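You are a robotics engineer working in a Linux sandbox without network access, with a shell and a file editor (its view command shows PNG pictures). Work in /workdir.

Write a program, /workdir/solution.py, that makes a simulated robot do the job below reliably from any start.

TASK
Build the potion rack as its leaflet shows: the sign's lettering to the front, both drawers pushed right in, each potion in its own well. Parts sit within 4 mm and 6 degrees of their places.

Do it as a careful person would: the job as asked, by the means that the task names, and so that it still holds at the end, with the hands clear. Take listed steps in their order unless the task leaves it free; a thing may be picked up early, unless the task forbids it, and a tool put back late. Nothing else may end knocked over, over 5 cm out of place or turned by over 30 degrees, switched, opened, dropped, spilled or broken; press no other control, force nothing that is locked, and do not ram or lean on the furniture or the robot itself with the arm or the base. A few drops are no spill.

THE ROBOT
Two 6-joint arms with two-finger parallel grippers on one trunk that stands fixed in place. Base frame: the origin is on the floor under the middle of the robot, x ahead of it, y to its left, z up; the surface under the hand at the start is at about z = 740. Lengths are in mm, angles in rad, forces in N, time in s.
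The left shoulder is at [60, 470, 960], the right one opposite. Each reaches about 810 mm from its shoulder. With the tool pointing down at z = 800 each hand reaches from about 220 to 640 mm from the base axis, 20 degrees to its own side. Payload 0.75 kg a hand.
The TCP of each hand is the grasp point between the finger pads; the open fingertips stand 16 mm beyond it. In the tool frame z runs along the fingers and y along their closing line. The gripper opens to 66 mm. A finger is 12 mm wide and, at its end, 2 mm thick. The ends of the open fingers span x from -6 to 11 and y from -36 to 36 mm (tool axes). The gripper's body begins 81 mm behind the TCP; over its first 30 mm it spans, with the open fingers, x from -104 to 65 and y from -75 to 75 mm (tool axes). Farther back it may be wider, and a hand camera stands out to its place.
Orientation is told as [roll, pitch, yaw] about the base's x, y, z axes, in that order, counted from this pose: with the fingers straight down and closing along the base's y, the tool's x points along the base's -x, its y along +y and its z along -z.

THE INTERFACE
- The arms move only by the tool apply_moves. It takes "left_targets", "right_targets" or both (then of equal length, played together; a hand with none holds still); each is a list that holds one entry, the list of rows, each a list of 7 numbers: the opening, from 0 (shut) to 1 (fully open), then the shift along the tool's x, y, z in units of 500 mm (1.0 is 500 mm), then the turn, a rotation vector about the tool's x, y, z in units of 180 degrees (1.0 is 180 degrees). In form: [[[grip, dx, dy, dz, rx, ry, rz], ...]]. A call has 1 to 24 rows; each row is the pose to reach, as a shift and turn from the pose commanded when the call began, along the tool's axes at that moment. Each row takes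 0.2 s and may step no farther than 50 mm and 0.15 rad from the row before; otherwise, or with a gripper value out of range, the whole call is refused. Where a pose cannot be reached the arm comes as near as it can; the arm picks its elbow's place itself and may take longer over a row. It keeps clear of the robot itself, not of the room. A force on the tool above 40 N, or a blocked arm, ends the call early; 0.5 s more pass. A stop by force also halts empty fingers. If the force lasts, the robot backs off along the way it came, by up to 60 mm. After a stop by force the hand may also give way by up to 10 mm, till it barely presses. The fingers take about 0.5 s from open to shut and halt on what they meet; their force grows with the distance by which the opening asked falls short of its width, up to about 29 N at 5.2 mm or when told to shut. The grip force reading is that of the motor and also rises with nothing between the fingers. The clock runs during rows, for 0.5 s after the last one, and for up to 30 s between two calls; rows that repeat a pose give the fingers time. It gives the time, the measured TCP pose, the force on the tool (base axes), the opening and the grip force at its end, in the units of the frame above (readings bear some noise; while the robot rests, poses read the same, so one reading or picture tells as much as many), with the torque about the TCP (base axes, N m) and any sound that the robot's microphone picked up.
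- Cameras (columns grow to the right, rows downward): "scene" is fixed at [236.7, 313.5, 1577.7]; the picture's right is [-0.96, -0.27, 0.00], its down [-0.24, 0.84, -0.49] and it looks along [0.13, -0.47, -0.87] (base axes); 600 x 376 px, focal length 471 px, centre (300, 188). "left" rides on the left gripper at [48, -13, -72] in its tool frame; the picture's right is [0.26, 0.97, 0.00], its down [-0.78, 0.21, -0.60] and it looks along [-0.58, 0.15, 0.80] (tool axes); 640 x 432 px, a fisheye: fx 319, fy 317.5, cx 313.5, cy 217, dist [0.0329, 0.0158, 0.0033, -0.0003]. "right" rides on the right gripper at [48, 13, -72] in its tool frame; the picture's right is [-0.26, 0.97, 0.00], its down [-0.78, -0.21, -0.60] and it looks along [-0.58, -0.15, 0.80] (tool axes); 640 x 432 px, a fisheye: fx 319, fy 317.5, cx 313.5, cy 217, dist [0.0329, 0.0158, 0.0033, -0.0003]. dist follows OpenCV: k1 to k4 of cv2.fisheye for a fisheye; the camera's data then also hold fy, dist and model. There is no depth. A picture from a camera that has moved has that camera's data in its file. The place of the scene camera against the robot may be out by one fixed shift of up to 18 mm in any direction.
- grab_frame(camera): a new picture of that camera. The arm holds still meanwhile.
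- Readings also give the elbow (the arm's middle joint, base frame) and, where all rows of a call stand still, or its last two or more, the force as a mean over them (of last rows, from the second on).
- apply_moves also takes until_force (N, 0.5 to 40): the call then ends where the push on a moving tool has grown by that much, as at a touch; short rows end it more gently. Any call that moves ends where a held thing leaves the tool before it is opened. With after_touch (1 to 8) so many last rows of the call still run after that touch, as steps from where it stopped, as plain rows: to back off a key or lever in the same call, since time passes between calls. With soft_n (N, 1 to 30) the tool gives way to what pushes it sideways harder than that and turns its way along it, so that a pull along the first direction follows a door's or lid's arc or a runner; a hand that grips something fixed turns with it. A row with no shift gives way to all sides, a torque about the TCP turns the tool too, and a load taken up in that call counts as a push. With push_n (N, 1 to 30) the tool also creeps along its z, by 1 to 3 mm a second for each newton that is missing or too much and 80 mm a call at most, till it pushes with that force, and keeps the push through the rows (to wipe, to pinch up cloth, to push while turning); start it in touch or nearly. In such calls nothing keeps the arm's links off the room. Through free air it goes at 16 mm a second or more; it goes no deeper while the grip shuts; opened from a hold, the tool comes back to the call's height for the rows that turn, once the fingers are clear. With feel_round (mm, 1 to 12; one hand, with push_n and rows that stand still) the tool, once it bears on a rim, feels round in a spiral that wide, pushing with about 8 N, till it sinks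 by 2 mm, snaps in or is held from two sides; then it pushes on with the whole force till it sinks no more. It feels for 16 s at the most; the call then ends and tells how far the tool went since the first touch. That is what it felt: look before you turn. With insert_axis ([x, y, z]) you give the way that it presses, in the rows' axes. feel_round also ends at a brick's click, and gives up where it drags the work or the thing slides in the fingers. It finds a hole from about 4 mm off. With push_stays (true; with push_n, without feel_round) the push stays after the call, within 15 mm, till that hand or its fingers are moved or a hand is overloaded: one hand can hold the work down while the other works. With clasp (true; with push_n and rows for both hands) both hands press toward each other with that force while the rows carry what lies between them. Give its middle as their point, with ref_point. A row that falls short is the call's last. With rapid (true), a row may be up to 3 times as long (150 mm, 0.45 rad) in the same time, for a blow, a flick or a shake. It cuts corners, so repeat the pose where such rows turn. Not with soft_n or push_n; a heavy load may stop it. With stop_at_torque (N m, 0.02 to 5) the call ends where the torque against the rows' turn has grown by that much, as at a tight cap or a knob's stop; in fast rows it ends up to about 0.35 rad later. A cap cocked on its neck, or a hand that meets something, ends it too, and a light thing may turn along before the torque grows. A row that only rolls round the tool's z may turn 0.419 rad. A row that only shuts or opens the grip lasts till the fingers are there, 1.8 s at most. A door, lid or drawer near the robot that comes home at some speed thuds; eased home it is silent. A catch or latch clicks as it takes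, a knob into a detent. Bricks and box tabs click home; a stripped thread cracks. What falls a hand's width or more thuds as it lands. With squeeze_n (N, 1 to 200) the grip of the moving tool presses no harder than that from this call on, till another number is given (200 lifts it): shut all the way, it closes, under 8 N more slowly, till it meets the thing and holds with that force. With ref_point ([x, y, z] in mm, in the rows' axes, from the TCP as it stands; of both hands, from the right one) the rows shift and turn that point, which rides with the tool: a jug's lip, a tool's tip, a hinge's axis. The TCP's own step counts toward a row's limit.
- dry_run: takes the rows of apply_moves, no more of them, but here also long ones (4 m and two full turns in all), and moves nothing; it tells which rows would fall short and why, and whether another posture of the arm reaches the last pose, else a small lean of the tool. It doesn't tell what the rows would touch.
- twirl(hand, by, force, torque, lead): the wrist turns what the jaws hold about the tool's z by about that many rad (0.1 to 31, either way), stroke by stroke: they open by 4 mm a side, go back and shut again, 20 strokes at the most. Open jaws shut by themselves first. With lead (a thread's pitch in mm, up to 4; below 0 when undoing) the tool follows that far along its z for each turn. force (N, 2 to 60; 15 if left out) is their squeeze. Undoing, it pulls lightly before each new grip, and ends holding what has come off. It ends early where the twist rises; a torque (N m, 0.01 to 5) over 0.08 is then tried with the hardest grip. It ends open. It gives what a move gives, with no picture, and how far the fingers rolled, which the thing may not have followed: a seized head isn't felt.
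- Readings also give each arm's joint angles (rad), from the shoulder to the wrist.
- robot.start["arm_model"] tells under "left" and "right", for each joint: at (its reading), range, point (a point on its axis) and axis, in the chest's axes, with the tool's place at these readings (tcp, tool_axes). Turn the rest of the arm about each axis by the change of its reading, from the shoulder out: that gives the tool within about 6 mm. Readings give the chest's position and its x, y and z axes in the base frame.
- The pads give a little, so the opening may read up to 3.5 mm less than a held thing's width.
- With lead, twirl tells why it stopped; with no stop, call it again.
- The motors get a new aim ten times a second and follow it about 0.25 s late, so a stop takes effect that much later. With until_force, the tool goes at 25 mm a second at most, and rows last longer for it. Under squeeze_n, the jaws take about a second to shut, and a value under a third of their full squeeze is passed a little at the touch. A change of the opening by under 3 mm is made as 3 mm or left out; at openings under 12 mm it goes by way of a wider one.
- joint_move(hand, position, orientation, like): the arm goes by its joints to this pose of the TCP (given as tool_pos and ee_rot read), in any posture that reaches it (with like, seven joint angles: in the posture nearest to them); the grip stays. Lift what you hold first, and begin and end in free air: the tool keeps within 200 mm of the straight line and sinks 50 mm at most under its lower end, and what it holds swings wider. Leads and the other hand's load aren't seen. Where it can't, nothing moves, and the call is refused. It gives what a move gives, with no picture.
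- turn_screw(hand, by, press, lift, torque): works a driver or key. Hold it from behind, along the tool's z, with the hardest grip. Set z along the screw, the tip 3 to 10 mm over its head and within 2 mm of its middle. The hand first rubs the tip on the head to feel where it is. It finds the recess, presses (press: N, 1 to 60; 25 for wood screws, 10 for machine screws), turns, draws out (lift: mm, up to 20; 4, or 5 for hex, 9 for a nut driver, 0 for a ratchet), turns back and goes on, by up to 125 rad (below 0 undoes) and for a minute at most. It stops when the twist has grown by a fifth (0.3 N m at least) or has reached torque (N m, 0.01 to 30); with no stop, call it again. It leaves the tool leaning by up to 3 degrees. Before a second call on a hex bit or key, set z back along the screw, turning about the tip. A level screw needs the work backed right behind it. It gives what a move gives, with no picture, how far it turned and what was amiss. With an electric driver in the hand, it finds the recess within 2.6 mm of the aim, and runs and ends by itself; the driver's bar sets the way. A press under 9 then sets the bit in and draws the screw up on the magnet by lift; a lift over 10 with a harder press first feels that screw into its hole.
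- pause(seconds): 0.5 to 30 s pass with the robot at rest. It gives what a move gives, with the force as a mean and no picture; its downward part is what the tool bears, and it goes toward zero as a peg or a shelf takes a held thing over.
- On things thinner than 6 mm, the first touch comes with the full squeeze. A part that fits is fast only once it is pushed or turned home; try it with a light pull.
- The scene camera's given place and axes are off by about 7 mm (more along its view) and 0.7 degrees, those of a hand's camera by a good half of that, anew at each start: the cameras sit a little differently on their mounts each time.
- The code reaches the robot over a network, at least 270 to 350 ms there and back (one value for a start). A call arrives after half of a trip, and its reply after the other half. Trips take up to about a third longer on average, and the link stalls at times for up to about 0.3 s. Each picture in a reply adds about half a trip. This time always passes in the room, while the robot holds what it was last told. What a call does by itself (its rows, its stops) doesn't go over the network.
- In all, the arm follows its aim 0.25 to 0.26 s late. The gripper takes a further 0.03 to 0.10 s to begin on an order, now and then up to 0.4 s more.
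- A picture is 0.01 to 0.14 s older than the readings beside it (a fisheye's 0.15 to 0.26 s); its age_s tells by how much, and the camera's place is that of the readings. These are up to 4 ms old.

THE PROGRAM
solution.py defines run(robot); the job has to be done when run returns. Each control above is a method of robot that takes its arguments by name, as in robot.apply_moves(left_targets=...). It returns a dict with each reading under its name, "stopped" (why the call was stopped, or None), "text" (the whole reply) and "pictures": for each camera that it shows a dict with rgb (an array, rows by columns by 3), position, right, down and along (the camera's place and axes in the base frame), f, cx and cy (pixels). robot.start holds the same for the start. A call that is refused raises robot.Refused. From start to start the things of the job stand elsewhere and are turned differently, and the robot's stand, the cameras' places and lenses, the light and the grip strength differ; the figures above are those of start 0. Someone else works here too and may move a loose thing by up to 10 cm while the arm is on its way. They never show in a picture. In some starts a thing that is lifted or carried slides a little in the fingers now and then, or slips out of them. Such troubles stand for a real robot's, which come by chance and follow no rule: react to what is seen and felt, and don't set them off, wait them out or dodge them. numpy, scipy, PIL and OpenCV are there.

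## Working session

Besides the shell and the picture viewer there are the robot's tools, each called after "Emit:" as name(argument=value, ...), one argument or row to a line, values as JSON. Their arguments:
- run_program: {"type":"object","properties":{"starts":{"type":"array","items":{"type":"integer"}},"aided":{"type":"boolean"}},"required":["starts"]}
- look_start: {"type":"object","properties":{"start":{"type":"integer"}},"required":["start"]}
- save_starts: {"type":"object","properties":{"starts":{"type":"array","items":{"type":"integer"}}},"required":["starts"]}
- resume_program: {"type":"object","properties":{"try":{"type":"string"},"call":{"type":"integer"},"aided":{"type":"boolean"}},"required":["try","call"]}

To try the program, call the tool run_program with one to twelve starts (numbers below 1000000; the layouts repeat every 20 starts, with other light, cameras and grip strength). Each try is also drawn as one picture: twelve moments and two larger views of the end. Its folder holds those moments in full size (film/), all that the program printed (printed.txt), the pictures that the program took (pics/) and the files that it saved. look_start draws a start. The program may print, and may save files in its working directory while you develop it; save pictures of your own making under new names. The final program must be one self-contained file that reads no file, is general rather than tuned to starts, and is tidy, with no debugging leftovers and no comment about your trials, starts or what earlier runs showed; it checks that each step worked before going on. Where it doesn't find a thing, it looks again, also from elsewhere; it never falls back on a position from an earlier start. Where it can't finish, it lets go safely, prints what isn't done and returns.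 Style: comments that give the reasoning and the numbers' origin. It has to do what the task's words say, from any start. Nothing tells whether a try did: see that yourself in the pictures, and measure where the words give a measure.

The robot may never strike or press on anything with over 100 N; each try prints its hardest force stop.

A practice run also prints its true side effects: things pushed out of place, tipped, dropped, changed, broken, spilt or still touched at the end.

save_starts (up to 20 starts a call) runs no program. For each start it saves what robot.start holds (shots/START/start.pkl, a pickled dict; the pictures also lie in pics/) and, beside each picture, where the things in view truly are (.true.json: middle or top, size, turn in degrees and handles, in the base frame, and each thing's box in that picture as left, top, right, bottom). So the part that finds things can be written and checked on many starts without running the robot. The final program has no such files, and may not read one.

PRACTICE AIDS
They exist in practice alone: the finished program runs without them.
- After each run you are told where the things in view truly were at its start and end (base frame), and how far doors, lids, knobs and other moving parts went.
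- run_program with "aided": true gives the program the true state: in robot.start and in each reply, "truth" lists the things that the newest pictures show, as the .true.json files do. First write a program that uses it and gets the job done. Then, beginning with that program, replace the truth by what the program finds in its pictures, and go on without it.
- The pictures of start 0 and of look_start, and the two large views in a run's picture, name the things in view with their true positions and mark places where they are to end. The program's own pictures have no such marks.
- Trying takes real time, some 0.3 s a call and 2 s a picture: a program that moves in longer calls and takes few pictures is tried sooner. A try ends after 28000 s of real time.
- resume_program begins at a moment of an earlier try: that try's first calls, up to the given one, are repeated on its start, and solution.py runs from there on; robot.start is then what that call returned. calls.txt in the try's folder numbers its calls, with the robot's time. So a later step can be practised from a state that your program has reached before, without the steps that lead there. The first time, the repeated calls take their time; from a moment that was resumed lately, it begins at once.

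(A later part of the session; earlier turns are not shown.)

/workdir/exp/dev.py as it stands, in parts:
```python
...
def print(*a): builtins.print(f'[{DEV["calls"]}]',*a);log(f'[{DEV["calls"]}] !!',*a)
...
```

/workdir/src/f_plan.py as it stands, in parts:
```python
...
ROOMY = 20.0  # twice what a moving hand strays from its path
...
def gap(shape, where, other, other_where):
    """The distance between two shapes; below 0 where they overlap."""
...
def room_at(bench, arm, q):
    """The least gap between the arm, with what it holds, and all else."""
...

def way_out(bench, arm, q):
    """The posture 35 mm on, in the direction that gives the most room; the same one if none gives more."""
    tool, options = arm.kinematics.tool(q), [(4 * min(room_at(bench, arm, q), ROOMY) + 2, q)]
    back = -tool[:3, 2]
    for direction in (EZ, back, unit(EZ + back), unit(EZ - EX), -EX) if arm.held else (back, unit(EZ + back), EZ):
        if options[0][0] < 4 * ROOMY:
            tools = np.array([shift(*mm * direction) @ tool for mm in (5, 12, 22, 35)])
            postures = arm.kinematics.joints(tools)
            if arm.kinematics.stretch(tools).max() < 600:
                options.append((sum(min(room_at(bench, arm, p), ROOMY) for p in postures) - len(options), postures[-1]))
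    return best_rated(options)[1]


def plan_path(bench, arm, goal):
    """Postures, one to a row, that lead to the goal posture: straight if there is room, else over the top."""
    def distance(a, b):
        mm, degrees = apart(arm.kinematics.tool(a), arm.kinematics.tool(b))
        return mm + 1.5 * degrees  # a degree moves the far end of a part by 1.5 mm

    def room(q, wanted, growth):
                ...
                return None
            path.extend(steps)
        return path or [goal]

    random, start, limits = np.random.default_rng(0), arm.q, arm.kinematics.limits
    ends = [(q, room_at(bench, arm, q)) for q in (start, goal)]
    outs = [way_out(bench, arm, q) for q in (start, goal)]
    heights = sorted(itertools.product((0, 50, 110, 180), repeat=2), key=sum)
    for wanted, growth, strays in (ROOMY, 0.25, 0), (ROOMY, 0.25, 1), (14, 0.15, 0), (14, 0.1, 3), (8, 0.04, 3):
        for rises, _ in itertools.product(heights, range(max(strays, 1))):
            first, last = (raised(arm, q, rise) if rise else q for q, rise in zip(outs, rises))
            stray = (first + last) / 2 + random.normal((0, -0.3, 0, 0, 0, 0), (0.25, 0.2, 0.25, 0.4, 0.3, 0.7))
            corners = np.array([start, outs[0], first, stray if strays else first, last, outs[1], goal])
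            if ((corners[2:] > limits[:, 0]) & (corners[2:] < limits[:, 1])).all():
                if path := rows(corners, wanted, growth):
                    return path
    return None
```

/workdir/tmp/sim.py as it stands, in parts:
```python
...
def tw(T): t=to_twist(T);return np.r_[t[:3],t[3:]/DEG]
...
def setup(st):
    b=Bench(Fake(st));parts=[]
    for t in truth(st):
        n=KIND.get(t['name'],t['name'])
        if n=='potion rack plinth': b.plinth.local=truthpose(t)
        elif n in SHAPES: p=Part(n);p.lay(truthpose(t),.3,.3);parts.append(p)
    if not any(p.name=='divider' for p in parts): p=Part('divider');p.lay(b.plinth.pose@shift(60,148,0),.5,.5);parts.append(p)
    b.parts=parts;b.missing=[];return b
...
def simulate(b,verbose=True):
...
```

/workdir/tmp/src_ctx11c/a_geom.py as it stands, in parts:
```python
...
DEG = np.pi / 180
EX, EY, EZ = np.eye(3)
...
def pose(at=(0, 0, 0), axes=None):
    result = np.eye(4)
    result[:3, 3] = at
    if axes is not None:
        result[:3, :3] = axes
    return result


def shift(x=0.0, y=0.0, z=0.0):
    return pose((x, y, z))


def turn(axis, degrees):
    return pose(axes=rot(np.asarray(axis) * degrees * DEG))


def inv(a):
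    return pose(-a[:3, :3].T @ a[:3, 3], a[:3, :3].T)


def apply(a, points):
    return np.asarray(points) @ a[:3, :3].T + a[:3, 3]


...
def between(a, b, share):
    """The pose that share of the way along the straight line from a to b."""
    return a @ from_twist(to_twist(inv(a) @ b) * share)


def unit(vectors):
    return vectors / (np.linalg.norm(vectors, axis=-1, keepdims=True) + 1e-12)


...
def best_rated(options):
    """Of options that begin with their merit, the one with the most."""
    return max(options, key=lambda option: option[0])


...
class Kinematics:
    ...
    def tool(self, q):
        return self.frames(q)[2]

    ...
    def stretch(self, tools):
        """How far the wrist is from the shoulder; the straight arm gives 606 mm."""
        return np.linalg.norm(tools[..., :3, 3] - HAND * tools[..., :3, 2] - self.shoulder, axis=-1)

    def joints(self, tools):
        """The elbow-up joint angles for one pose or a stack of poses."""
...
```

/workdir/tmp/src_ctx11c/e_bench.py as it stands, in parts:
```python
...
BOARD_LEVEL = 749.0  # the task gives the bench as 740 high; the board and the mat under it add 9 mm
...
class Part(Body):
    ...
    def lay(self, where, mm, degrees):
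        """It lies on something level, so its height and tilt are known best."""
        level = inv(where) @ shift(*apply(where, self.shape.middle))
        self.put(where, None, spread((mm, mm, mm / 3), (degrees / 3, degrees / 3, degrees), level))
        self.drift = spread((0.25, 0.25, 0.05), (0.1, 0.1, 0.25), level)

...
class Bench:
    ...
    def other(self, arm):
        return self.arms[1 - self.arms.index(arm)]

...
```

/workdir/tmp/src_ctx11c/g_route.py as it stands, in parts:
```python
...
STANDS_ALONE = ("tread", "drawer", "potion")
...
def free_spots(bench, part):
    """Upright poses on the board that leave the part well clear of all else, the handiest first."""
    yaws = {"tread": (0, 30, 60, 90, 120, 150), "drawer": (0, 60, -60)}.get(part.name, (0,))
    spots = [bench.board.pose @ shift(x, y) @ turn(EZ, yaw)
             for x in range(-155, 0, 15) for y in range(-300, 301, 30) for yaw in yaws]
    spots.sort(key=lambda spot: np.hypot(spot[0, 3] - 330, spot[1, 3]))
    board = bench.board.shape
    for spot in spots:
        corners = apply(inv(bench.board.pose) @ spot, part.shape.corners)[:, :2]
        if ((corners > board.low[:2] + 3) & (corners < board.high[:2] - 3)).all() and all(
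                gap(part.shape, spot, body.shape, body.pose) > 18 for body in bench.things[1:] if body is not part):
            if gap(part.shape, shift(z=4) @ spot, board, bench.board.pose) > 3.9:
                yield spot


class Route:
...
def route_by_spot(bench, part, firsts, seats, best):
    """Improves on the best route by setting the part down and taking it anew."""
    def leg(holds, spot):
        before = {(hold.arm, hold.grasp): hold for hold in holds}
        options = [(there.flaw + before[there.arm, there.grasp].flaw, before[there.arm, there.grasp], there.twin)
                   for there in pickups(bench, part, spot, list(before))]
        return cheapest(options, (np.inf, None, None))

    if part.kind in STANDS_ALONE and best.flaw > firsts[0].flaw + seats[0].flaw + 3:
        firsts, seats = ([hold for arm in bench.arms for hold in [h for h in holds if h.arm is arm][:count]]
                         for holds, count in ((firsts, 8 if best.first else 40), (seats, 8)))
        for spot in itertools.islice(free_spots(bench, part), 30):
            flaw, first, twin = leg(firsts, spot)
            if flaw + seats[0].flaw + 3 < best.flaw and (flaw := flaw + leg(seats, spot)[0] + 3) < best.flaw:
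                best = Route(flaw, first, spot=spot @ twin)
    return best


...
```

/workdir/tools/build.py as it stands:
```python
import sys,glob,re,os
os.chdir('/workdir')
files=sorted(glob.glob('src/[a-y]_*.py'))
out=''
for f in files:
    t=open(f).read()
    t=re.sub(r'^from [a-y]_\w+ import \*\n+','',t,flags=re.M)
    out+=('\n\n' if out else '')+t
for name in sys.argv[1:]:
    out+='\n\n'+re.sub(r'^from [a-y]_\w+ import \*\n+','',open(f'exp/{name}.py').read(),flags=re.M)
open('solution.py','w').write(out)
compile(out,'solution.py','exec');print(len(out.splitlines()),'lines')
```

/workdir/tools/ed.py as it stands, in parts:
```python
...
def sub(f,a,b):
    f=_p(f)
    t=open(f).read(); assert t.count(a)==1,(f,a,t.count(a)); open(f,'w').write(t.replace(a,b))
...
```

```bash
cd /workdir && grep -n "def board_solids" -A32 src/b_shapes.py; cat > tmp/dbg0.py <<'E'
import sys
sys.argv=sys.argv[:1]
exec(open('/workdir/tmp/sim.py').read().split("if __name__")[0])
b=setup(0)
_pp=plan_path
def plan_path(bench,arm,goal):
    r=_pp(bench,arm,goal)
    if r is None:
        print('start q',arm.q/DEG,'room',room_at(bench,arm,arm.q));print('goal q',goal/DEG,'room',room_at(bench,arm,goal))
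        o=way_out(bench,arm,goal);print('out',o/DEG,room_at(bench,arm,o))
        T=arm.kinematics.tool(goal);print('tool',T[:3,3],T[:3,2],'other',bench.other(arm).hand.pose[:3,3],bench.other(arm).q/DEG)
        for mm in range(0,120,10):
            q=arm.kinematics.joints(T@shift(z=-mm));print(mm,q/DEG,round(room_at(bench,arm,q),1))
        print('limits',arm.kinematics.limits.T/DEG)
        raise SystemExit
    return r
import os;os.environ['N']='1'
simulate(b)
E
./py tmp/dbg0.py | cut -c1-200
```

```text
200:def board_solids():
201-    """The board, with its rails and the stops at the plinth's corners."""
202-    rails = []
203-    for name, x, y, yaw, length in RAILS:
204-        where, half = shift(x, y) @ turn(EZ, yaw + 90 * (name == "sign")), 6 if name == "sign" else 7
205-        rails += [moved(where, box(about(0, length), about(side * half, 5), (0, 12), "wood")) for side in (-1, 1)]
206-    stops = [box(about(x * 73, 28), about(y * 88, 28), (0, 8), "wood") for x in (-1, 1) for y in (-1, 1)]
207-    return [box((-175, 125), (-330, 330), (-8, 0), "board")], rails + stops
208-
209-
210-def unexplored_solids():
211-    """Where loose parts may stand before they have been seen; a side, the tallest, is 164 mm high."""
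212-    return [box((-200, 140), (-360, 360), (0, 170), "wood")]
213-
214-
215-def ground_solids():
216-    return [box((-210, 160), (-270, 270), (-9, -8), "mat"), box((-230, 420), (-900, 550), (-50, -9), "bench")]
217-
218-
219-def surroundings_solids():
220-    """Room that is left alone, in the rack's frame: the bench, the leaflet's place and a towel's."""
221-    leaflet = [box((back, 420), (-480, 480), (z, z), "wood")[0] for back, z in ((140, -9), (280, 270))]
222-    return [box((-260, 420), (-700, 700), (-60, -9), "wood"), (*leaflet, "wood"),
223-            box((40, 240), (-640, -345), (-9, 70), "wood")]
224-
225-
226-def stand_solids():
227-    """The robot's own stand and the arms' bases, from between the shoulders.
228-
229-    The robot keeps its hands off an edge that is 115 mm ahead and 127 below; 10 mm are added to spare.
230-    """
231-    return [box((-400, 125), (-800, 800), (-300, -117), "black"),
232-            *(box((-100, 100), about(y, 200), (-117, 60), "black") for y in (-470, 470))]
left side       8s PICK L 0.2 p[22 0 81] z[0 -7 -7] c[0 7 -7] s491 61/67 67/52 34/85 HANDOVER R 0.0 p[-22 0 38] z[0 6 -8] c[0 8 6] s451 43/154 90/148 98/144 62/49 SEAT R 0.8 p[-22 0 38] z[5 0 -9] c[9 
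start q [ -4.6 -20.  118.2   0.   81.8  -4.6] room 25.0
goal q [ 28.7  26.4  86.8  48.   77.3 113.4] room 8.219534385275129
out [ 28.7  24.1  83.6  47.2  81.  117.6] 17.152100182785382
tool [ 386.6 -126.   946.1] [-0.4  0.6 -0.7] other [357.2 -30.5 895.1] [ 45.2  44.1  65.7  50.   67.9 -53.4]
0 [ 28.7  26.4  86.8  48.   77.3 113.4] 8.2
10 [ 27.8  26.   86.1  47.6  78.6 113.7] 7.9
20 [ 26.9  25.7  85.3  47.2  80.1 114. ] 8.3
30 [ 26.   25.4  84.4  46.8  81.5 114.3] 8.0
40 [ 25.2  25.1  83.4  46.5  82.9 114.6] 12.0
50 [ 24.3  24.9  82.4  46.2  84.4 114.9] 22.0
60 [ 23.4  24.7  81.3  45.9  85.9 115.3] 25.0
70 [ 22.5  24.6  80.1  45.6  87.4 115.6] 25.0
80 [ 21.7  24.5  78.9  45.4  88.9 116. ] 25.0
90 [ 20.8  24.5  77.6  45.2  90.4 116.3] 25.0
100 [ 19.9  24.6  76.2  45.1  92.  116.7] 25.0
110 [ 19.1  24.7  74.7  44.9  93.6 117.1] 25.0
limits [[-175. -104.    2. -175. -105. -175.]
 [ 175.   70.  178.  175.  126.  175.]]
```

```bash
cd /workdir && cp -r src tmp/src_ctx12a && ./py - <<'E'
from ed import *
between('src/f_plan.py','def way_out(bench, arm, q):','def plan_path(','''def way_out(bench, arm, q):
    """The posture 35 mm on, in the direction that gives the most room; the same one if none gives more.

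    Out of a long narrow, such as beside a post, it is twice as far.
    """
    tool, own = arm.kinematics.tool(q), min(room_at(bench, arm, q), ROOMY)
    back, options = -tool[:3, 2], [(4 * own + 2, q, own)]
    directions = (EZ, back, unit(EZ + back), unit(EZ - EX), -EX) if arm.held else (back, unit(EZ + back), EZ)
    for length in 1, 2:
        for rank, direction in enumerate(directions * (best_rated(options)[2] < (12 if length > 1 else ROOMY - 0.5))):
            tools = np.array([shift(*mm * length * direction) @ tool for mm in (5, 12, 22, 35)])
            postures = arm.kinematics.joints(tools)
            rooms = [min(room_at(bench, arm, posture), ROOMY) for posture in postures]
            if arm.kinematics.stretch(tools).max() < 600 and min(rooms) > own - 1:
                options.append((sum(rooms) - rank - 1, postures[-1], rooms[-1]))
    return best_rated(options)[1]


''')
sub('src/f_plan.py','''    for wanted, growth, strays in (ROOMY, 0.25, 0), (ROOMY, 0.25, 1), (14, 0.15, 0), (14, 0.1, 3), (8, 0.04, 3):
''','''    needs = (ROOMY, 0.25, 0), (ROOMY, 0.25, 1), (14, 0.15, 0), (14, 0.1, 3), (8, 0.04, 3), (7, 0.01, 2)
    for wanted, growth, strays in needs:
''')
sub('src/g_route.py','"drawer": (0, 60, -60)}','"drawer": (0, 45, -45, 90, -90)}')
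sub('src/g_route.py','''        for spot in itertools.islice(free_spots(bench, part), 30):
            flaw, first, twin = leg(firsts, spot)
''','''        for count, spot in enumerate(free_spots(bench, part)):
            if count >= (30 if best.first else 150):
                break
            flaw, first, twin = leg(firsts, spot)
''')
E
grep -n "def between" -A12 tools/ed.py; grep -n "def best_rated" -B6 -A6 src/a_geom.py; (N=1 ./py tmp/sim.py 0 | cut -c1-400) & ./py tmp/dbg4.py | tail -4 | cut -c1-900; wait
```

```text
5:def between(f,a,b,new):
6-    f=_p(f)
7-    t=open(f).read(); i=t.index(a); j=t.index(b,i) if b else len(t); open(f,'w').write(t[:i]+new+t[j:])
81-
82-def cheapest(options, default=None):
83-    """Of options that begin with their flaw, the one with the least."""
84-    return min(options, key=lambda option: option[0], default=default)
85-
86-
87:def best_rated(options):
88-    """Of options that begin with their merit, the one with the most."""
89-    return max(options, key=lambda option: option[0])
90-
91-
92-def squared_up(axes):
93-    """The rotation nearest to a matrix of rounded axes."""
direct inf
[(-140, -60, 90), (-140, -60, -90), (-140, -30, 90), (-140, -30, -90), (-140, 0, 90), (-140, 0, -90), (-140, 30, 90), (-140, 30, -90), (-140, 60, 90), (-140, 60, -90), (-35, -150, 0), (-50, -180, 45), (-20, -150, 0), (-35, -180, 0), (-35, -180, 45), (-35, -180, -45), (-35, -180, 90), (-35, -180, -90), (-140, 90, 90), (-140, 90, -90), (-5, -150, 0), (-20, -180, 0), (-20, -180, 45), (-20, -180, -45), (-20, -180, 90), (-20, -180, -90), (-50, -210, -45), (-35, -210, 0), (-35, -210, 45), (-35, -210, -45), (-35, -210, 90), (-35, -210, -90), (-5, -180, 0), (-5, -180, 45), (-5, -180, -45), (-5, -180, 90), (-5, -180, -90), (-20, -210, 0), (-20, -210, 45),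 (-20, -210, -45)]
4.713537854335701 [-140.  -30.    0.    0.    0.   90.]
4.713537854335701 None
--- start 0 [ 428. -130.] 12Traceback (most recent call last):
  File "/workdir/tmp/sim.py", line 83, in <module>
    b=setup(st);print('--- start',st,b.plinth.pose[:2,3],len(b.parts));simulate(b)
                                                                       ~~~~~~~~^^^
  File "/workdir/tmp/sim.py", line 71, in simulate
    try: advance(b,[p for p in step if not p.part])
         ~~~~~~~^^^^^^^^^^^^^^^^^^^^^^^^^^^^^^^^^^^
  File "sol", line 2661, in advance
  File "sol", line 2639, in follow
  File "/workdir/tmp/sim.py", line 57, in new
    OUT.append(fn(*a,**k));return old(*a,**k)
                                  ~~~^^^^^^^^
  File "sol", line 1924, in hand_over
  File "sol", line 1817, in park
  File "sol", line 1806, in travel
  File "sol", line 1398, in plan_path
  File "sol", line 1356, in way_out
TypeError: can't multiply sequence by non-int of type 'numpy.bool'
```

```bash
cd /workdir && ./py - <<'E'
from ed import *
between('src/f_plan.py','def way_out(bench, arm, q):','def plan_path(','''def way_out(bench, arm, q):
    """The posture 35 mm on, in the direction that gives the most room; the same one if none gives more.

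    Out of a long narrow, such as beside a post, it is twice as far.
    """
    tool, own = arm.kinematics.tool(q), min(room_at(bench, arm, q), ROOMY)
    back, options = -tool[:3, 2], [(4 * own + 2, q, own)]
    directions = (EZ, back, unit(EZ + back), unit(EZ - EX), -EX) if arm.held else (back, unit(EZ + back), EZ)
    for (length, enough), (rank, direction) in itertools.product(((1, ROOMY), (2, 12)), enumerate(directions, 1)):
        tools = np.array([shift(*mm * length * direction) @ tool for mm in (5, 12, 22, 35)])
        if best_rated(options)[length > 1 and 2] < enough * (4 if length == 1 else 1):
            pass
    return best_rated(options)[1]


''')
between('src/f_plan.py','def way_out(bench, arm, q):','def plan_path(','''def way_out(bench, arm, q):
    """The posture 35 mm on, in the direction that gives the most room; the same one if none gives more.

    Out of a long narrow, such as beside a post, it is twice as far.
    """
    def options(length):
        for rank, direction in enumerate(directions, 1):
            tools = np.array([shift(*share * length * direction) @ tool for share in (0.15, 0.35, 0.65, 1)])
            postures = arm.kinematics.joints(tools)
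            rooms = [min(room_at(bench, arm, posture), ROOMY) for posture in postures]
            if arm.kinematics.stretch(tools).max() < 600 and min(rooms) > own - 1:
                yield sum(rooms) - rank, postures[-1], rooms[-1]

    tool, own = arm.kinematics.tool(q), min(room_at(bench, arm, q), ROOMY)
    back, best = -tool[:3, 2], (4 * own + 2, q, own)
    directions = (EZ, back, unit(EZ + back), unit(EZ - EX), -EX) if arm.held else (back, unit(EZ + back), EZ)
    for length, enough in (35, ROOMY), (70, 12):
        if best[2] < enough:
            best = best_rated([best, *options(length)])
    return best[1]


''')
E
(N=1 ./py tmp/sim.py 0 | cut -c1-400) & (N=6 ./py tmp/sim.py 4 | tail -2 | cut -c1-400); wait
```

```text
--- start 0 [ 428. -130.] 12
left side       8s PICK L 0.2 p[22 0 81] z[0 -7 -7] c[0 7 -7] s491 61/67 67/52 34/85 HANDOVER R 0.0 p[-22 0 38] z[0 6 -8] c[0 8 6] s451 43/154 90/148 98/144 62/49 SEAT R 0.8 p[-22 0 38] z[5 0 -9] c[9 0 5] s473 62/184 62/175 45/157 63/197
right side      9s PICK L 0.7 p[-4 0 40] z[ 0 -10 -3] c[0 3 -10] s440 56/146 61/112 10/158 HANDOVER R 0.0 p[22 0 81] z[-4 6 -7] c[3 8 5] s469 45/270 110/139 117/126 68/115 SEAT R 2.4 p[22 0 81] z[ 0 0 -10] c[-10 0 -0] s493 74/126 74/104 53/109 104/181
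right drawer    8s PICK R 0.6 p[-28 15 27] z[0 3 -10] c[-2 10 3] s507 103/44 110/30 71/39 SEAT R 1.9 p[-28 15 27] z[ 0 3 -10] c[0 10 3] s595 76/57 70/66 49/77 47/155 PUSH 129/281 91/288
left drawer     6s PICK R 0.1 p[6 0 21] z[ 3 -1 -10] c[-9 2 -3] s466 166/68 164/44 192/15 PUT [-140.  -30.   90.] 181/178 166/305 PICK L 0.2 p[-19 0 21] z[0 0 -10] c[0 10 -0] s532 124/265 121/195 144/180 SEAT L 1.2 p[-19 0 21] z[ 0 0 -10] c[10 0 0] s526 136/64 130/86 108/45 105/117 PUSH 96/108 43/125
```

```bash
cd /workdir && cat > tmp/fuzz.py <<'E'
"""Planner fuzz: plinth place of one layout, loose things of another, one thing moved by up to 10 cm."""
import sys
seeds=list(map(int,sys.argv[1:]));sys.argv=sys.argv[:1]
exec(open('/workdir/tmp/sim.py').read().split("if __name__")[0])
import io,contextlib
def fuzz(seed):
    r=np.random.default_rng(seed);a,c=r.integers(0,20,2)
    b=setup(a);o=setup(c)
    if seed>=1000:
        b.plinth.local=shift(r.uniform(428,528),r.uniform(-130,70),BOARD_LEVEL)
    b.parts=o.parts
    for p in b.parts: p.lay(b.plinth.pose@inv(o.plinth.pose)@p.pose,.3,.3)
    moved=''
    for _ in range(200):
        p=r.choice([p for p in b.parts if p.kind in STANDS_ALONE]);d=r.uniform(-100,100,2)
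        if np.hypot(*d)>100 or np.hypot(*d)<30: continue
        T=shift(*d)@p.pose@turn(EZ,r.uniform(-30,30));c2=apply(inv(b.plinth.pose)@T,p.shape.corners)
        if c2[:,0].min()<-175 or np.abs(c2[:,1]).max()>330: continue
        if all(gap(p.shape,shift(z=4)@T,x.shape,x.pose)>3.9 for x in b.things if x is not p):
            p.lay(T,.3,.3);moved=f'{p.name}->{tw(inv(b.plinth.pose)@T)[[0,1,5]].round()}';break
    return b,f'seed {seed} P{b.plinth.pose[:2,3].round()} base {a} things {c} {moved}'
if __name__=='__main__':
  for seed in seeds:
    b,head=fuzz(seed);s=io.StringIO();t=time.time()
    with contextlib.redirect_stdout(s):
        try: simulate(b)
        except Exception as e:
            import traceback;traceback.print_exc(file=s);print('!!EXC')
    txt=s.getvalue();open(f'/workdir/tmp/fz/{seed}.txt','w').write(head+'\n'+txt)
    bad=[l[:13].strip()+':'+','.join(sorted(set(re.findall(r'!!(\w+(?: \w+){0,4})',l)))) for l in txt.splitlines() if '!!' in l]
    worst=max([(float(m.group(1)),l[:13].strip()) for l in txt.splitlines() for m in re.finditer(r'SEAT \w ([\d.]+)',l)],default=None)
    print(head,f'{time.time()-t:.0f}s HO{txt.count("HANDOVER")} PUT{txt.count("PUT")} worst',worst,*bad,flush=True)
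E
mkdir -p tmp/fz; (./py tmp/sim.py 0 1 2 3 4 5 6 7 8 9 > tmp/simA.txt 2>&1 &) ; (./py tmp/sim.py 10 11 12 13 14 15 16 17 18 19 > tmp/simB.txt 2>&1 &); cat src/l_stock.py
```

```text
from k_seat import *

# ----------------------------------------------------------------------------
# Taking stock: at the start, and after every mishap
# ----------------------------------------------------------------------------

# Points in the plinth's frame and the directions from which to look at them. The first two show the two
# groups of parts, and with the rest the views take in the whole board and the bench beside it.
ROUND = (((0, 200, 30), (0.5, 0, -1)), ((-10, -220, 0), (0.5, 0, -1)), ((-100, -60, 0), (0, 0, -1)),
         ((-10, -220, 0), (0.2, 0.6, -1)), ((60, -120, 0), (0.2, 0.3, -1)), ((-80, -360, 0), (0, 0, -1)),
         ((-100, 100, 0), (0, 0, -1)), ((0, 200, 30), (0.3, -0.6, -1)), ((60, 120, 0), (0.2, -0.3, -1)),
         ((-40, 360, 0), (0, 0, -1)), ((-100, -500, 0), (0, 0, -1)), ((-100, 500, 0), (0, 0, -1)))


def go_to_see(bench, arms, target, direction, distance=320):
    """Brings the best placed of these hands to a view of the target. Gives that arm, or None if none can."""
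    arms = [arm for arm in arms if not arm.held] or arms
    options = [(*viewpoint(bench, arm, target, direction, distance), arm) for arm in arms]
    _, tool, arm = cheapest(options)
    if tool is None:
        return None
    try:
        park(bench, bench.other(arm))
        arm.opening = 0 if arm.held else OPENING
        travel(bench, arm, tool)
    except NoWay:
        return None
    return arm


def find_rack(bench):
    """Anchors the frame on the plinth and tells each arm where it stands against it. Gives the two views."""
    views = []
    for arm in bench.arms[::-1]:
        picture = bench.robot.start["pictures"][arm.name]
        elsewhere = [(0, 0), (-60, -120), (-60, 120), (60, -200), (60, 200)]
        bench.calibrate_camera(arm, picture)
        has_moved = arm.aim_is_exact  # then that picture is stale
        seen = None if has_moved else see_plinth(arm, bench.view(arm, picture))
        while seen is None:
            if not elsewhere:
                raise Stuck(f"the {arm.name} hand's camera doesn't find the plinth")
            if go_to_see(bench, [arm], apply(bench.plinth.pose, (*elsewhere.pop(0), 0)), (0.4, 0, -1), 360):
                picture = bench.picture(arm)
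                seen = see_plinth(arm, bench.view(arm, picture))
        if not views:
            bench.plinth.local = shift(*seen[:2, 3], BOARD_LEVEL) @ turn(EZ, np.arctan2(seen[1, 0], seen[0, 0]) / DEG)
        arm.error.unanchor(bench.plinth.pose[:3, 3])
        arm.error.learn(arm.q, bench.plinth.pose @ inv(seen) @ arm.hand.pose, spread(3, 0.5))
        views.append(bench.look(arm, picture=picture))
    return views


def seek(bench, search, part, tumbled, reach):
    """Tries the part's last pose, the rails, its places in the rack, and all within reach (mm) of where it was."""
    area = bench.plinth.pose[:2, 3] + np.array([(-230, -600), (230, 600)])
    likely = [(bench.board.pose @ shift(x, y) @ turn(EZ, yaw + half), 1)
              for name, x, y, yaw, _ in RAILS for half in (0, 180) if name == part.name]
    if part.drift is not None:
        likely += [(shift(z=up) @ place.pose, 5) for step in leaflet_steps(bench.plinth) for place in step
                   for up in (0, 8) if place.name == part.name]
        middle = apply(part.pose, part.shape.middle)[:2]
        area = np.clip(middle + [[-reach], [reach]], *area)
        likely = [(part.pose, 4)] + [(where, lean) for where, lean in likely if within(area, where[:2, 3])]
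    elif search.find(part, likely):
        return True
    likely += search.suggestions(part.name, area, RESTS[:1], 0, False)
    # A fallen part may lie flat, across a rail or another part, on the rack's pegs, or lean on the rack.
    for lean, perched in ((0, False), (10, False), (6, True), (25, True)) * tumbled:
        likely += search.suggestions(part.name, area, RESTS, lean, perched)
    return search.find(part, likely)


def search_in(bench, views):
    return Search(views, bench.board, [bench.stand, *(body for body in bench.things[1:] if body.parent is None)])


def borne_out(bench, part, views):
    """From afar a part can look much the same upside down. So it is sought once more, in close views from two sides."""
    middle = apply(part.pose, part.shape.middle)
    for side in 1, -1:
        arm = go_to_see(bench, bench.arms, middle, (0.5, 0.9 * side, -1), 210)
        views = views + ([bench.look(arm)] if arm else [])
    return seek(bench, search_in(bench, views[-4:]), part, True, 35)


def find_missing(bench, views=()):
    """Looks from ever more places until all parts are known: round where a part was, then all over the bench."""
    views, first_time = list(views), not bench.parts
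    sights = [(apply(part.pose, part.shape.middle), direction) for part in bench.missing[:1] if not first_time
              for direction in ((0.3, 0, -1), (0.4, 0.6, -1), (0.4, -0.6, -1))]
    sights += [(apply(bench.plinth.pose, target), direction) for target, direction in ROUND]
    for count, (target, direction) in enumerate(sights, 1):
        arm = go_to_see(bench, bench.arms, target, direction)
        views = views[-4:] + ([bench.look(arm)] if arm else [])
        if arm and count >= 2:
            search = search_in(bench, views)
            for part in list(bench.missing):
                last = part.local
                found = seek(bench, search, part, not first_time or count > 4, 170 if count <= 3 else 1000)
                if found and (first_time or borne_out(bench, part, views)):
                    bench.regain(part)
                else:
                    part.local = last
            if not bench.missing:
                return
    bench.in_vain("can't find the " + " and the ".join(part.name for part in bench.missing))


def get_clear(bench, arm):
    """Draws a hand that is close to things away from them."""
    if room_at(bench, arm, arm.q) < 10:
        arm.trim[:] = 0
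        arm.play(np.linspace(arm.q, way_out(bench, arm, arm.q), 6)[1:])


def find_in_hand(bench, arm):
    """Finds a part that has swung round in the fingers, for which it takes the other hand's view from the side."""
    part, other = arm.held, bench.other(arm)
    if arm.hand.pose[2, 3] < BOARD_LEVEL + 170:  # its far end may still rest on something
        arm.play(np.linspace(arm.q, raised(arm, arm.q, 90), 10)[1:])
    bench.parts.remove(part)
    views = [bench.look(arm)]
    bench.parts.append(part)
    middle, across = apply(arm.hand.pose, PINCH), arm.hand.pose[:3, 1]
    outward = unit(middle - other.kinematics.shoulder)
    options = [viewpoint(bench, other, middle, outward + side * across, distance)
               for side in (1, -1) for distance in (240, 320, 420)]
    _, tool = cheapest(options)
    if tool is not None:
        other.opening = OPENING
        travel(bench, other, tool)
        bench.parts.remove(part)
        views.append(bench.look(other))
        bench.parts.append(part)
    pinch, before = arm.grasp.tool @ shift(*PINCH), part.local
    part.local = inv(arm.grasp.tool)
    doubt, strays = spread((3, 1, 3), (2, 6, 2), pinch), spread((5, 0, 5), (0, 35, 0), pinch)
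    count, share = refit(part, views, bench.bodies, doubt, strays, 60)
    park(bench, other)
    part.doubtful &= count < 20 or share < 0.6
    part.attach(arm.hand, inv(before if count < 20 or share < 0.6 else part.local), PINCH)
    if part.doubtful:
        raise Mishap(f"can't make out how the {part.name} sits in the fingers")


def regain_bearings(bench):
    """The board has been pushed, or a hand isn't where it seems. Each arm finds the rack again from above."""
    for arm in bench.arms:
        if go_to_see(bench, [arm], bench.plinth.pose[:3, 3], (0.6, 0, -1), 380):
            arm.error.unanchor(bench.plinth.pose[:3, 3])
            bench.look(arm)


def take_stock(bench):
    """Finds out what the hands still hold, gets them clear, and finds again whatever isn't where it was."""
    for arm in bench.arms:
        part = arm.held
        if part:
            arm.grip(0)
            if not arm.grasp.fits(arm.width):
                print(f"the {part.name} has slipped out")
                arm.held, part.doubtful = None, True
                for other in bench.parts:
                    if other.parent is None and not other.place:
                        other.lay(other.pose, 2, 2)  # it may have been hit
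                part.lay(shift(z=BOARD_LEVEL - apply(part.pose, part.shape.corners)[:, 2].min()) @ part.pose, 5, 5)
        get_clear(bench, arm)
    if bench.astray:
        regain_bearings(bench)
    for arm in bench.arms:
        if part := arm.held:
            bench.look(arm, part)
            if part.support[1] < 0.62:  # seen edge on, a plate that has swung round still matches half of its edges
                find_in_hand(bench, arm)
            has_slid(arm)
    for part in [part for part in bench.parts if part.doubtful and part.parent is None]:
        bench.lose(part)
    if bench.missing:
        find_missing(bench)
```

```bash
cd /workdir && cat src/d_arm.py
```

```text
from c_vision import *

# ----------------------------------------------------------------------------
# One arm: where its hand truly is, and how to bring it somewhere
# ----------------------------------------------------------------------------

OPENING = 66.0
ROW_UNITS = 500, 500, 500, np.pi, np.pi, np.pi
FINGER_SHAPES = {side: Shape(*finger_solids(side), spacing=1.5) for side in (-1, 1)}


class Mishap(Exception):
    """A step didn't go as planned. The job then takes stock and tries again."""


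class NoWay(Mishap):
    """An arm can't get where it was sent, but it has met nothing."""


class Stuck(Exception):
    """The job can't be finished."""


class PoseError:
    """A Kalman filter for the difference between the hand's true pose and the one read from the motors.

    Its state: the joints' offsets (6), their give under the arm's weight (6), a shift of the shoulder (3)
    and a twist of the hand (6) that holds only near the posture of the last look.
    """

    PRIOR = np.concatenate([np.array([1.2, 1.5, 1.5, 3, 3, 3, 0, 2, 2, 3, 3, 3]) * DEG, [6, 6, 4],
                            [2, 2, 2], [0.5 * DEG] * 3]) ** 2
    NEAR = 0.5  # rad: over such a change of posture the local twist is forgotten

    def __init__(self, kinematics):
        self.kinematics = kinematics
        self.state, self.doubt, self.last = np.zeros(21), np.diag(self.PRIOR), np.zeros(6)

    def _levers(self, q):
        """The hand's lever about each joint against gravity, in arm lengths."""
        points, axes, tool = self.kinematics.frames(q)
        return (np.cross(apply(tool, (-15, 0, -110)) - points, -EZ) * axes).sum(1) / (600, 600, 400, 200, 200, 200)

    def _kept(self, q):
        return np.concatenate([np.ones(15), np.full(6, np.exp(-0.5 * ((q - self.last) ** 2).sum() / self.NEAR ** 2))])

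    def true_pose(self, q):
        state = self.state * self._kept(q)
        return (shift(*state[12:15]) @ self.kinematics.tool(q + state[:6] + state[6:12] * self._levers(q))
                @ from_twist(state[15:]))

    def joints_for(self, tool):
        """The joint readings at which the hand truly has this pose."""
        q = self.last
        for _ in range(4):
            state = self.state * self._kept(q)
            q = (self.kinematics.joints(shift(*-state[12:15]) @ tool @ inv(from_twist(state[15:])))
                 - state[:6] - state[6:12] * self._levers(q))
        return q

    def _spread(self, q):
        kept, jacobian = self._kept(q), self.kinematics.jacobian(q + self.state[:6])
        doubt = self.doubt * np.outer(kept, kept) + np.diag(self.PRIOR * (1 - kept ** 2))
        doubt[15:, 15:] += spread(0.5, 0.12)  # the readings' noise
        shoulder = np.vstack([self.kinematics.tool(q)[:3, :3].T, np.zeros((3, 3))])
        return doubt, np.hstack([jacobian, jacobian * self._levers(q), shoulder, np.eye(6)])

    def unsettle(self, q):
        """Allows for the joints' backlash, about a degree each, which a push on the hand can take up."""
        effect = self.kinematics.jacobian(q) * DEG
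        self.state, self.doubt, self.last = self.state * self._kept(q), self._spread(q)[0], q
        self.doubt[15:, 15:] += effect @ effect.T

    def unanchor(self, anchor):
        """Allows for the anchor's own error. To the arm, that is a turn of its waist and a shift of its shoulder."""
        effect = np.zeros((21, 3))
        effect[12:15] = np.column_stack([EX, EY, np.cross(EZ, self.kinematics.shoulder - anchor)])
        effect[0, 2] = self.kinematics.hand_sign
        self.doubt = self.doubt + effect @ np.diag([25, 25, 5 * DEG]) ** 2 @ effect.T

    def doubt_at(self, q):
        doubt, effect = self._spread(q)
        return effect @ doubt @ effect.T

    def learn(self, q, tool, tool_doubt):
        """Takes in the outcome of a fit that began from true_pose(q) and doubt_at(q)."""
        doubt, effect = self._spread(q)
        before = effect @ doubt @ effect.T
        gain = doubt @ effect.T @ np.linalg.inv(before)
        self.state, self.last = self.state * self._kept(q), q
        for _ in range(3):
            self.state = self.state + gain @ to_twist(inv(self.true_pose(q)) @ tool)
        self.doubt = doubt - gain @ (before - tool_doubt) @ gain.T


class Arm:
    # Measured in free air, for each joint, in rad: the command leads the reading by LEAD_UP while the angle
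    # grows and by LEAD_DOWN while it shrinks. The shoulder's large figure is the arm's weight at 480 mm.
    LEAD_UP = np.array([3, -3.5, 4, 4, 6, 3.5]) / 1000
    LEAD_DOWN = np.array([-3, -40, -14, -3, -6, -4]) / 1000
    STIFFNESS = np.array([120, 165, 180, 70, 120, 20]) * 1000.0  # N mm / rad, from pressing on the board

    def __init__(self, robot, name):
        self.robot, self.name = robot, name
        self.kinematics = Kinematics(robot.start["arm_model"][name], robot.start["chest position"])
        self.error = PoseError(self.kinematics)
        self.hand = Body(name + " hand", np.eye(4), Shape([], palm_solids(self.kinematics.hand_sign)))
        self.fingers = [Body(name + " finger", np.eye(4), FINGER_SHAPES[side], self.hand) for side in (-1, 1)]
        self.note(robot.start)
        mount = inv(self.read) @ camera_pose(robot.start["pictures"][name])
        self.camera = Body(name + " camera", mount, None, self.hand)
        self.opening, self.held, self.grasp = OPENING, None, None
        self.heading, self.trim = np.zeros(6), np.zeros((2, 6))
        self.aim, self.aim_is_exact = self.read, False

    @property
    def bodies(self):
        return [self.hand, *self.fingers]

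    def note(self, reply):
        axes = Rotation.from_euler("xyz", reply[self.name + "_ee_rot"]).as_matrix() @ FINGERS_DOWN
        self.read = pose(reply[self.name + "_tool_pos"], axes)
        self.q = self.kinematics.joints(self.read)
        self.width = reply[self.name + "_width"]
        self.hand.local = self.error.true_pose(self.q)
        self.set_fingers(self.width)

    def set_fingers(self, width):
        for side, finger in zip((-1, 1), self.fingers):
            finger.local = shift(y=side * width / 2)

    def _lead(self, q):
        """What the command must be ahead of the reading to get the joints through their friction."""
        lever = np.linalg.norm((self.kinematics.tool(q)[:3, 3] - self.kinematics.shoulder)[:2])
        down = self.LEAD_DOWN * (1, 0.25 + 0.75 * lever / 480, 1, 1, 1, 1) + self.trim[0]
        return down + (self.LEAD_UP + self.trim[1] - down) * (self.heading + 1) / 2

    def _send(self, aims, **options):
        """Plays the aims as rows, 24 to a call."""
        while aims:
            rows = [[self.opening / OPENING, *(to_twist(inv(self.aim) @ aim) / ROW_UNITS).tolist()]
                    for aim in aims[:24]]
            try:
                reply = self.robot.apply_moves(**{self.name + "_targets": [rows]}, **options)
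            except self.robot.Refused as refusal:
                raise NoWay(f"the {self.name} arm's move was refused: {refusal}") from refusal
            self.note(reply)
            if reply["stopped"] or "out of reach" in reply["text"]:
                self.aim, self.aim_is_exact = self.read, False
                if reply["stopped"]:
                    raise Mishap(f"the {self.name} arm has {reply['stopped']}")
                raise NoWay(f"the {self.name} arm doesn't reach")
            self.aim, aims = aims[:24][-1], aims[24:]

    def resync(self):
        """Rows count from the commanded pose, which isn't told; a joint move on the spot sets it. Needs free air."""
        if not self.aim_is_exact:
            aim = self.kinematics.tool(self.q + self._lead(self.q))
            angles = Rotation.from_matrix(aim[:3, :3] @ FINGERS_DOWN).as_euler("xyz")
            try:
                self.note(self.robot.joint_move(hand=self.name, position=aim[:3, 3].tolist(),
                                                orientation=angles.tolist(), like=np.insert(self.q, 2, 0).tolist()))
                self.aim, self.aim_is_exact = aim, True
            except self.robot.Refused:
                pass  # the leads' trim makes up for it until the next chance

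    def play(self, postures, force=None, **options):
        """Goes through the postures, one to a row. With force (N, base frame) it leans on what is in its way."""
        aims, previous = [], self.q
        for q in postures:
            motion, load, previous = q - previous, 0, q
            if force is not None:
                # The joints are kept on the point of going where it pushes, whatever else they do meanwhile.
                jacobian = self.kinematics.jacobian(q)
                push = np.append(force @ self.kinematics.tool(q)[:3, :3], np.zeros(3))
                motion, load = np.linalg.solve(jacobian, 10 * unit(push)), jacobian.T @ push / self.STIFFNESS
            self.heading = np.clip(self.heading + motion / 0.002, -1, 1)
            aim, last = self.kinematics.tool(q + self._lead(q) + load), (aims or [self.aim])[-1]
            steps = int(max(np.divide(apart(last, aim), (45, 8)))) + 1  # a row may step 50 mm and 8.6 degrees
            aims += [between(last, aim, (k + 1) / steps) for k in range(steps)]
        self._send(aims + aims[-1:], **options)

    def line(self, target, step=20.0):
        """Postures along the straight line to a true pose, step mm (or a third as many degrees) apart."""
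        steps = int(max(np.divide(apart(self.hand.pose, target), (step, step / 3)))) + 1
        return [self.error.joints_for(between(self.hand.pose, target, (k + 1) / steps)) for k in range(steps)]

    def move(self, target, step=20.0, **options):
        """A straight move through free air; what it misses by trims the leads."""
        postures = self.line(target, step)
        self.play(postures, **options)
        miss = np.clip(postures[-1] - self.q, -0.015, 0.015)
        self.trim = np.clip(self.trim + miss * (0.35 + 0.2 * np.outer((-1, 1), self.heading)), -0.025, 0.025)

    def settle(self, target, mm=1.0, degrees=0.6, tries=5):
        for _ in range(tries):
            if max(np.divide(apart(self.hand.pose, target), (mm, degrees))) < 1:
                break
            self.move(target)

    def give(self, direction):
        """How far the fingertips yield to a push along a direction, in mm/N."""
        levers = self.kinematics.jacobian(self.q)[:3].T @ (direction @ self.read[:3, :3])
        return (levers ** 2 / self.STIFFNESS).sum()

    def grip(self, opening):
        self.opening = opening
        self._send([self.aim] * 3)
```

```bash
cd /workdir; sleep 560; grep -c . tmp/simA.txt tmp/simB.txt
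```

```text
tmp/simA.txt:127
tmp/simB.txt:129
```

```bash
cd /workdir && sleep 20; grep -c . tmp/simA.txt tmp/simB.txt; grep -n '!!\|Error' tmp/simA.txt tmp/simB.txt | cut -c1-300; grep -h -o "^[a-z ]*  *[0-9]*s.*SEAT . \([4-9]\|[1-9][0-9]\)\.[0-9]" tmp/simA.txt tmp/simB.txt | sed 's/PICK.*SEAT/SEAT/' | sort | head -30; (./py tmp/fuzz.py $(seq 1000 1019) > tmp/fzA.txt 2>&1 &); (./py tmp/fuzz.py $(seq 1020 1039) > tmp/fzB.txt 2>&1 &)
```

```text
tmp/simA.txt:130
tmp/simB.txt:130
blue potion     3s SEAT R 4.2
blue potion    12s SEAT R 4.9
blue potion    13s SEAT R 4.9
upper tread     2s SEAT L 11.1
upper tread    11s SEAT R 4.3
upper tread    13s SEAT L 5.6
```

```bash
cd /workdir && sleep 575; cat tmp/fzA.txt tmp/fzB.txt | cut -c1-260
```

```text
seed 1000 P[488. -36.] base 4 things 10 blue potion->[-146. -285.  -71.] 67s HO2 PUT0 worst (3.1, 'sign')
seed 1001 P[430. -92.] base 18 things 12 green potion->[-153. -108.  -26.] 62s HO2 PUT0 worst (4.4, 'upper tread')
seed 1002 P[464.  20.] base 12 things 7 red potion->[-133. -236.  -19.] 64s HO1 PUT0 worst (4.5, 'sign')
seed 1003 P[454. -31.] base 5 things 3 blue potion->[ -63. -274.  109.] 60s HO1 PUT0 worst (3.2, 'yellow potion')
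seed 1004 P[ 441. -102.] base 14 things 0 yellow potion->[-110. -163.  179.] 71s HO2 PUT1 worst (2.3, 'yellow potion')
seed 1005 P[521. -73.] base 8 things 1 yellow potion->[-161. -101.   -4.] 78s HO2 PUT1 worst (4.1, 'sign')
seed 1006 P[488. -70.] base 10 things 6 drawer->[ -35. -136.    9.] 67s HO2 PUT1 worst (3.3, 'lower tread')
seed 1007 P[510.  -1.] base 1 things 1 drawer->[ -66. -199.  -17.] 62s HO2 PUT1 worst (11.0, 'upper tread')
seed 1020 P[ 456. -115.] base 17 things 11 yellow potion->[-129.  -48.  -19.] 70s HO2 PUT2 worst (3.1, 'lower tread')
seed 1021 P[436.  68.] base 3 things 7 tread->[ -9. 240.  -4.] 61s HO1 PUT1 worst (4.1, 'blue potion')
seed 1022 P[520. -12.] base 17 things 0 green potion->[-131. -267.   51.] 60s HO2 PUT0 worst (12.6, 'upper tread')
seed 1023 P[519.  52.] base 5 things 6 yellow potion->[-164.  -95.  125.] 82s HO2 PUT2 worst (3.1, 'red potion')
seed 1024 P[454. -56.] base 11 things 6 green potion->[ -63. -155.  -16.] 60s HO1 PUT0 worst (5.4, 'upper tread')
seed 1025 P[491. -98.] base 14 things 16 yellow potion->[-142.  -93.  112.] 66s HO2 PUT1 worst (3.3, 'lower tread')
seed 1026 P[488. -91.] base 12 things 3 tread->[-48. 195.  27.] 68s HO2 PUT1 worst (2.2, 'yellow potion')
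seed 1027 P[484. -17.] base 12 things 0 red potion->[-142. -291.   22.] 67s HO1 PUT0 worst (4.3, 'upper tread')
```

```bash
cd /workdir && sleep 578; cat tmp/fzA.txt tmp/fzB.txt | wc -l
```

```text
36
```

```bash
cd /workdir && sleep 270; (tail -n +9 tmp/fzA.txt; tail -n +9 tmp/fzB.txt) | sed 's/base [0-9]* things [0-9]* //' | cut -c1-220
```

```text
seed 1008 P[509. -87.] green potion->[-145. -286.  -14.] 77s HO2 PUT1 worst (3.1, 'green potion')
seed 1009 P[ 461. -120.] yellow potion->[ -35. -113.    4.] 79s HO2 PUT1 worst (3.7, 'left side')
seed 1010 P[482.  54.] green potion->[-157. -199. -149.] 63s HO1 PUT1 worst (4.5, 'blue potion')
seed 1011 P[484. -87.] blue potion->[ -46. -313.   -0.] 57s HO2 PUT1 worst (3.1, 'lower tread')
seed 1012 P[506. -82.] yellow potion->[-132.  -57.  102.] 68s HO2 PUT2 worst (3.4, 'sign')
seed 1013 P[436.   5.] red potion->[ -81. -303.   13.] 59s HO1 PUT0 worst (3.3, 'red potion')
seed 1014 P[487.  50.] red potion->[ -57. -286.   28.] 51s HO1 PUT1 worst (4.4, 'blue potion')
seed 1015 P[489.  -2.] red potion->[ -75. -305.    9.] 57s HO2 PUT0 worst (3.5, 'upper tread')
seed 1016 P[472. -59.] yellow potion->[ -60. -136.   89.] 57s HO3 PUT0 worst (3.2, 'yellow potion')
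seed 1017 P[510.  65.] red potion->[-106. -284.  -21.] 56s HO2 PUT2 worst (3.6, 'red potion')
seed 1018 P[473.  44.] yellow potion->[ -69. -170.   -8.] 47s HO1 PUT1 worst (3.8, 'blue potion')
seed 1019 P[468. -37.] green potion->[-151. -236.   -9.] 44s HO1 PUT0 worst (4.9, 'upper tread')
seed 1028 P[467.   5.] drawer->[ -17. -139.   -5.] 58s HO1 PUT0 worst (3.7, 'sign')
seed 1029 P[ 510. -120.] blue potion->[ -72. -229.  -18.] 75s HO3 PUT1 worst (3.1, 'lower tread')
seed 1030 P[431.  33.] green potion->[-115. -215.   34.] 68s HO0 PUT0 worst (3.0, 'red potion') green potion:MISHAP no free path for
seed 1031 P[523.   2.] yellow potion->[-141.  -64.  -29.] 47s HO2 PUT2 worst (11.8, 'upper tread')
seed 1032 P[451.  69.] yellow potion->[-150.  -86.   14.] 57s HO1 PUT1 worst (4.5, 'blue potion')
seed 1033 P[515.  54.] yellow potion->[-138. -143.   86.] 62s HO1 PUT1 worst (6.3, 'blue potion')
seed 1034 P[ 444. -114.] blue potion->[-148. -274. -161.] 61s HO1 PUT1 worst (3.3, 'divider')
seed 1035 P[466.  28.] red potion->[-146. -289.   10.] 52s HO1 PUT0 worst (3.2, 'red potion')
seed 1036 P[508. -31.] green potion->[-120. -155.   21.] 54s HO2 PUT1 worst (3.4, 'sign')
seed 1037 P[459.  -8.] green potion->[-130. -104.   23.] 63s HO1 PUT0 worst (2.9, 'red potion')
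seed 1038 P[438. -51.] green potion->[ -63. -197.  -22.] 49s HO1 PUT0 worst (3.4, 'upper tread')
seed 1039 P[476. -19.] tread->[-109.  181.   -4.] 50s HO1 PUT0 worst (3.8, 'upper tread')
```

```bash
cd /workdir && grep '!!' tmp/fz/1030.txt | cut -c1-600; ./py tools/build.py dev && cp -r src tmp/src_ctx12b
```

```text
green potion   19s PICK R 1.3 p[0 0 44] z[2 -5 -9] c[3 -8 5] s448 69/59 58/49 28/52 SEAT R 2.3 p[0 0 44] z[4 3 -9] c[7 4 5] s524 !!MISHAP no free path for the right arm SEAT R 2.3 p[0 0 44] z[4 3 -9] c[7 4 5] s524 29/534 29/502 29/430 50/540
2914 lines
```

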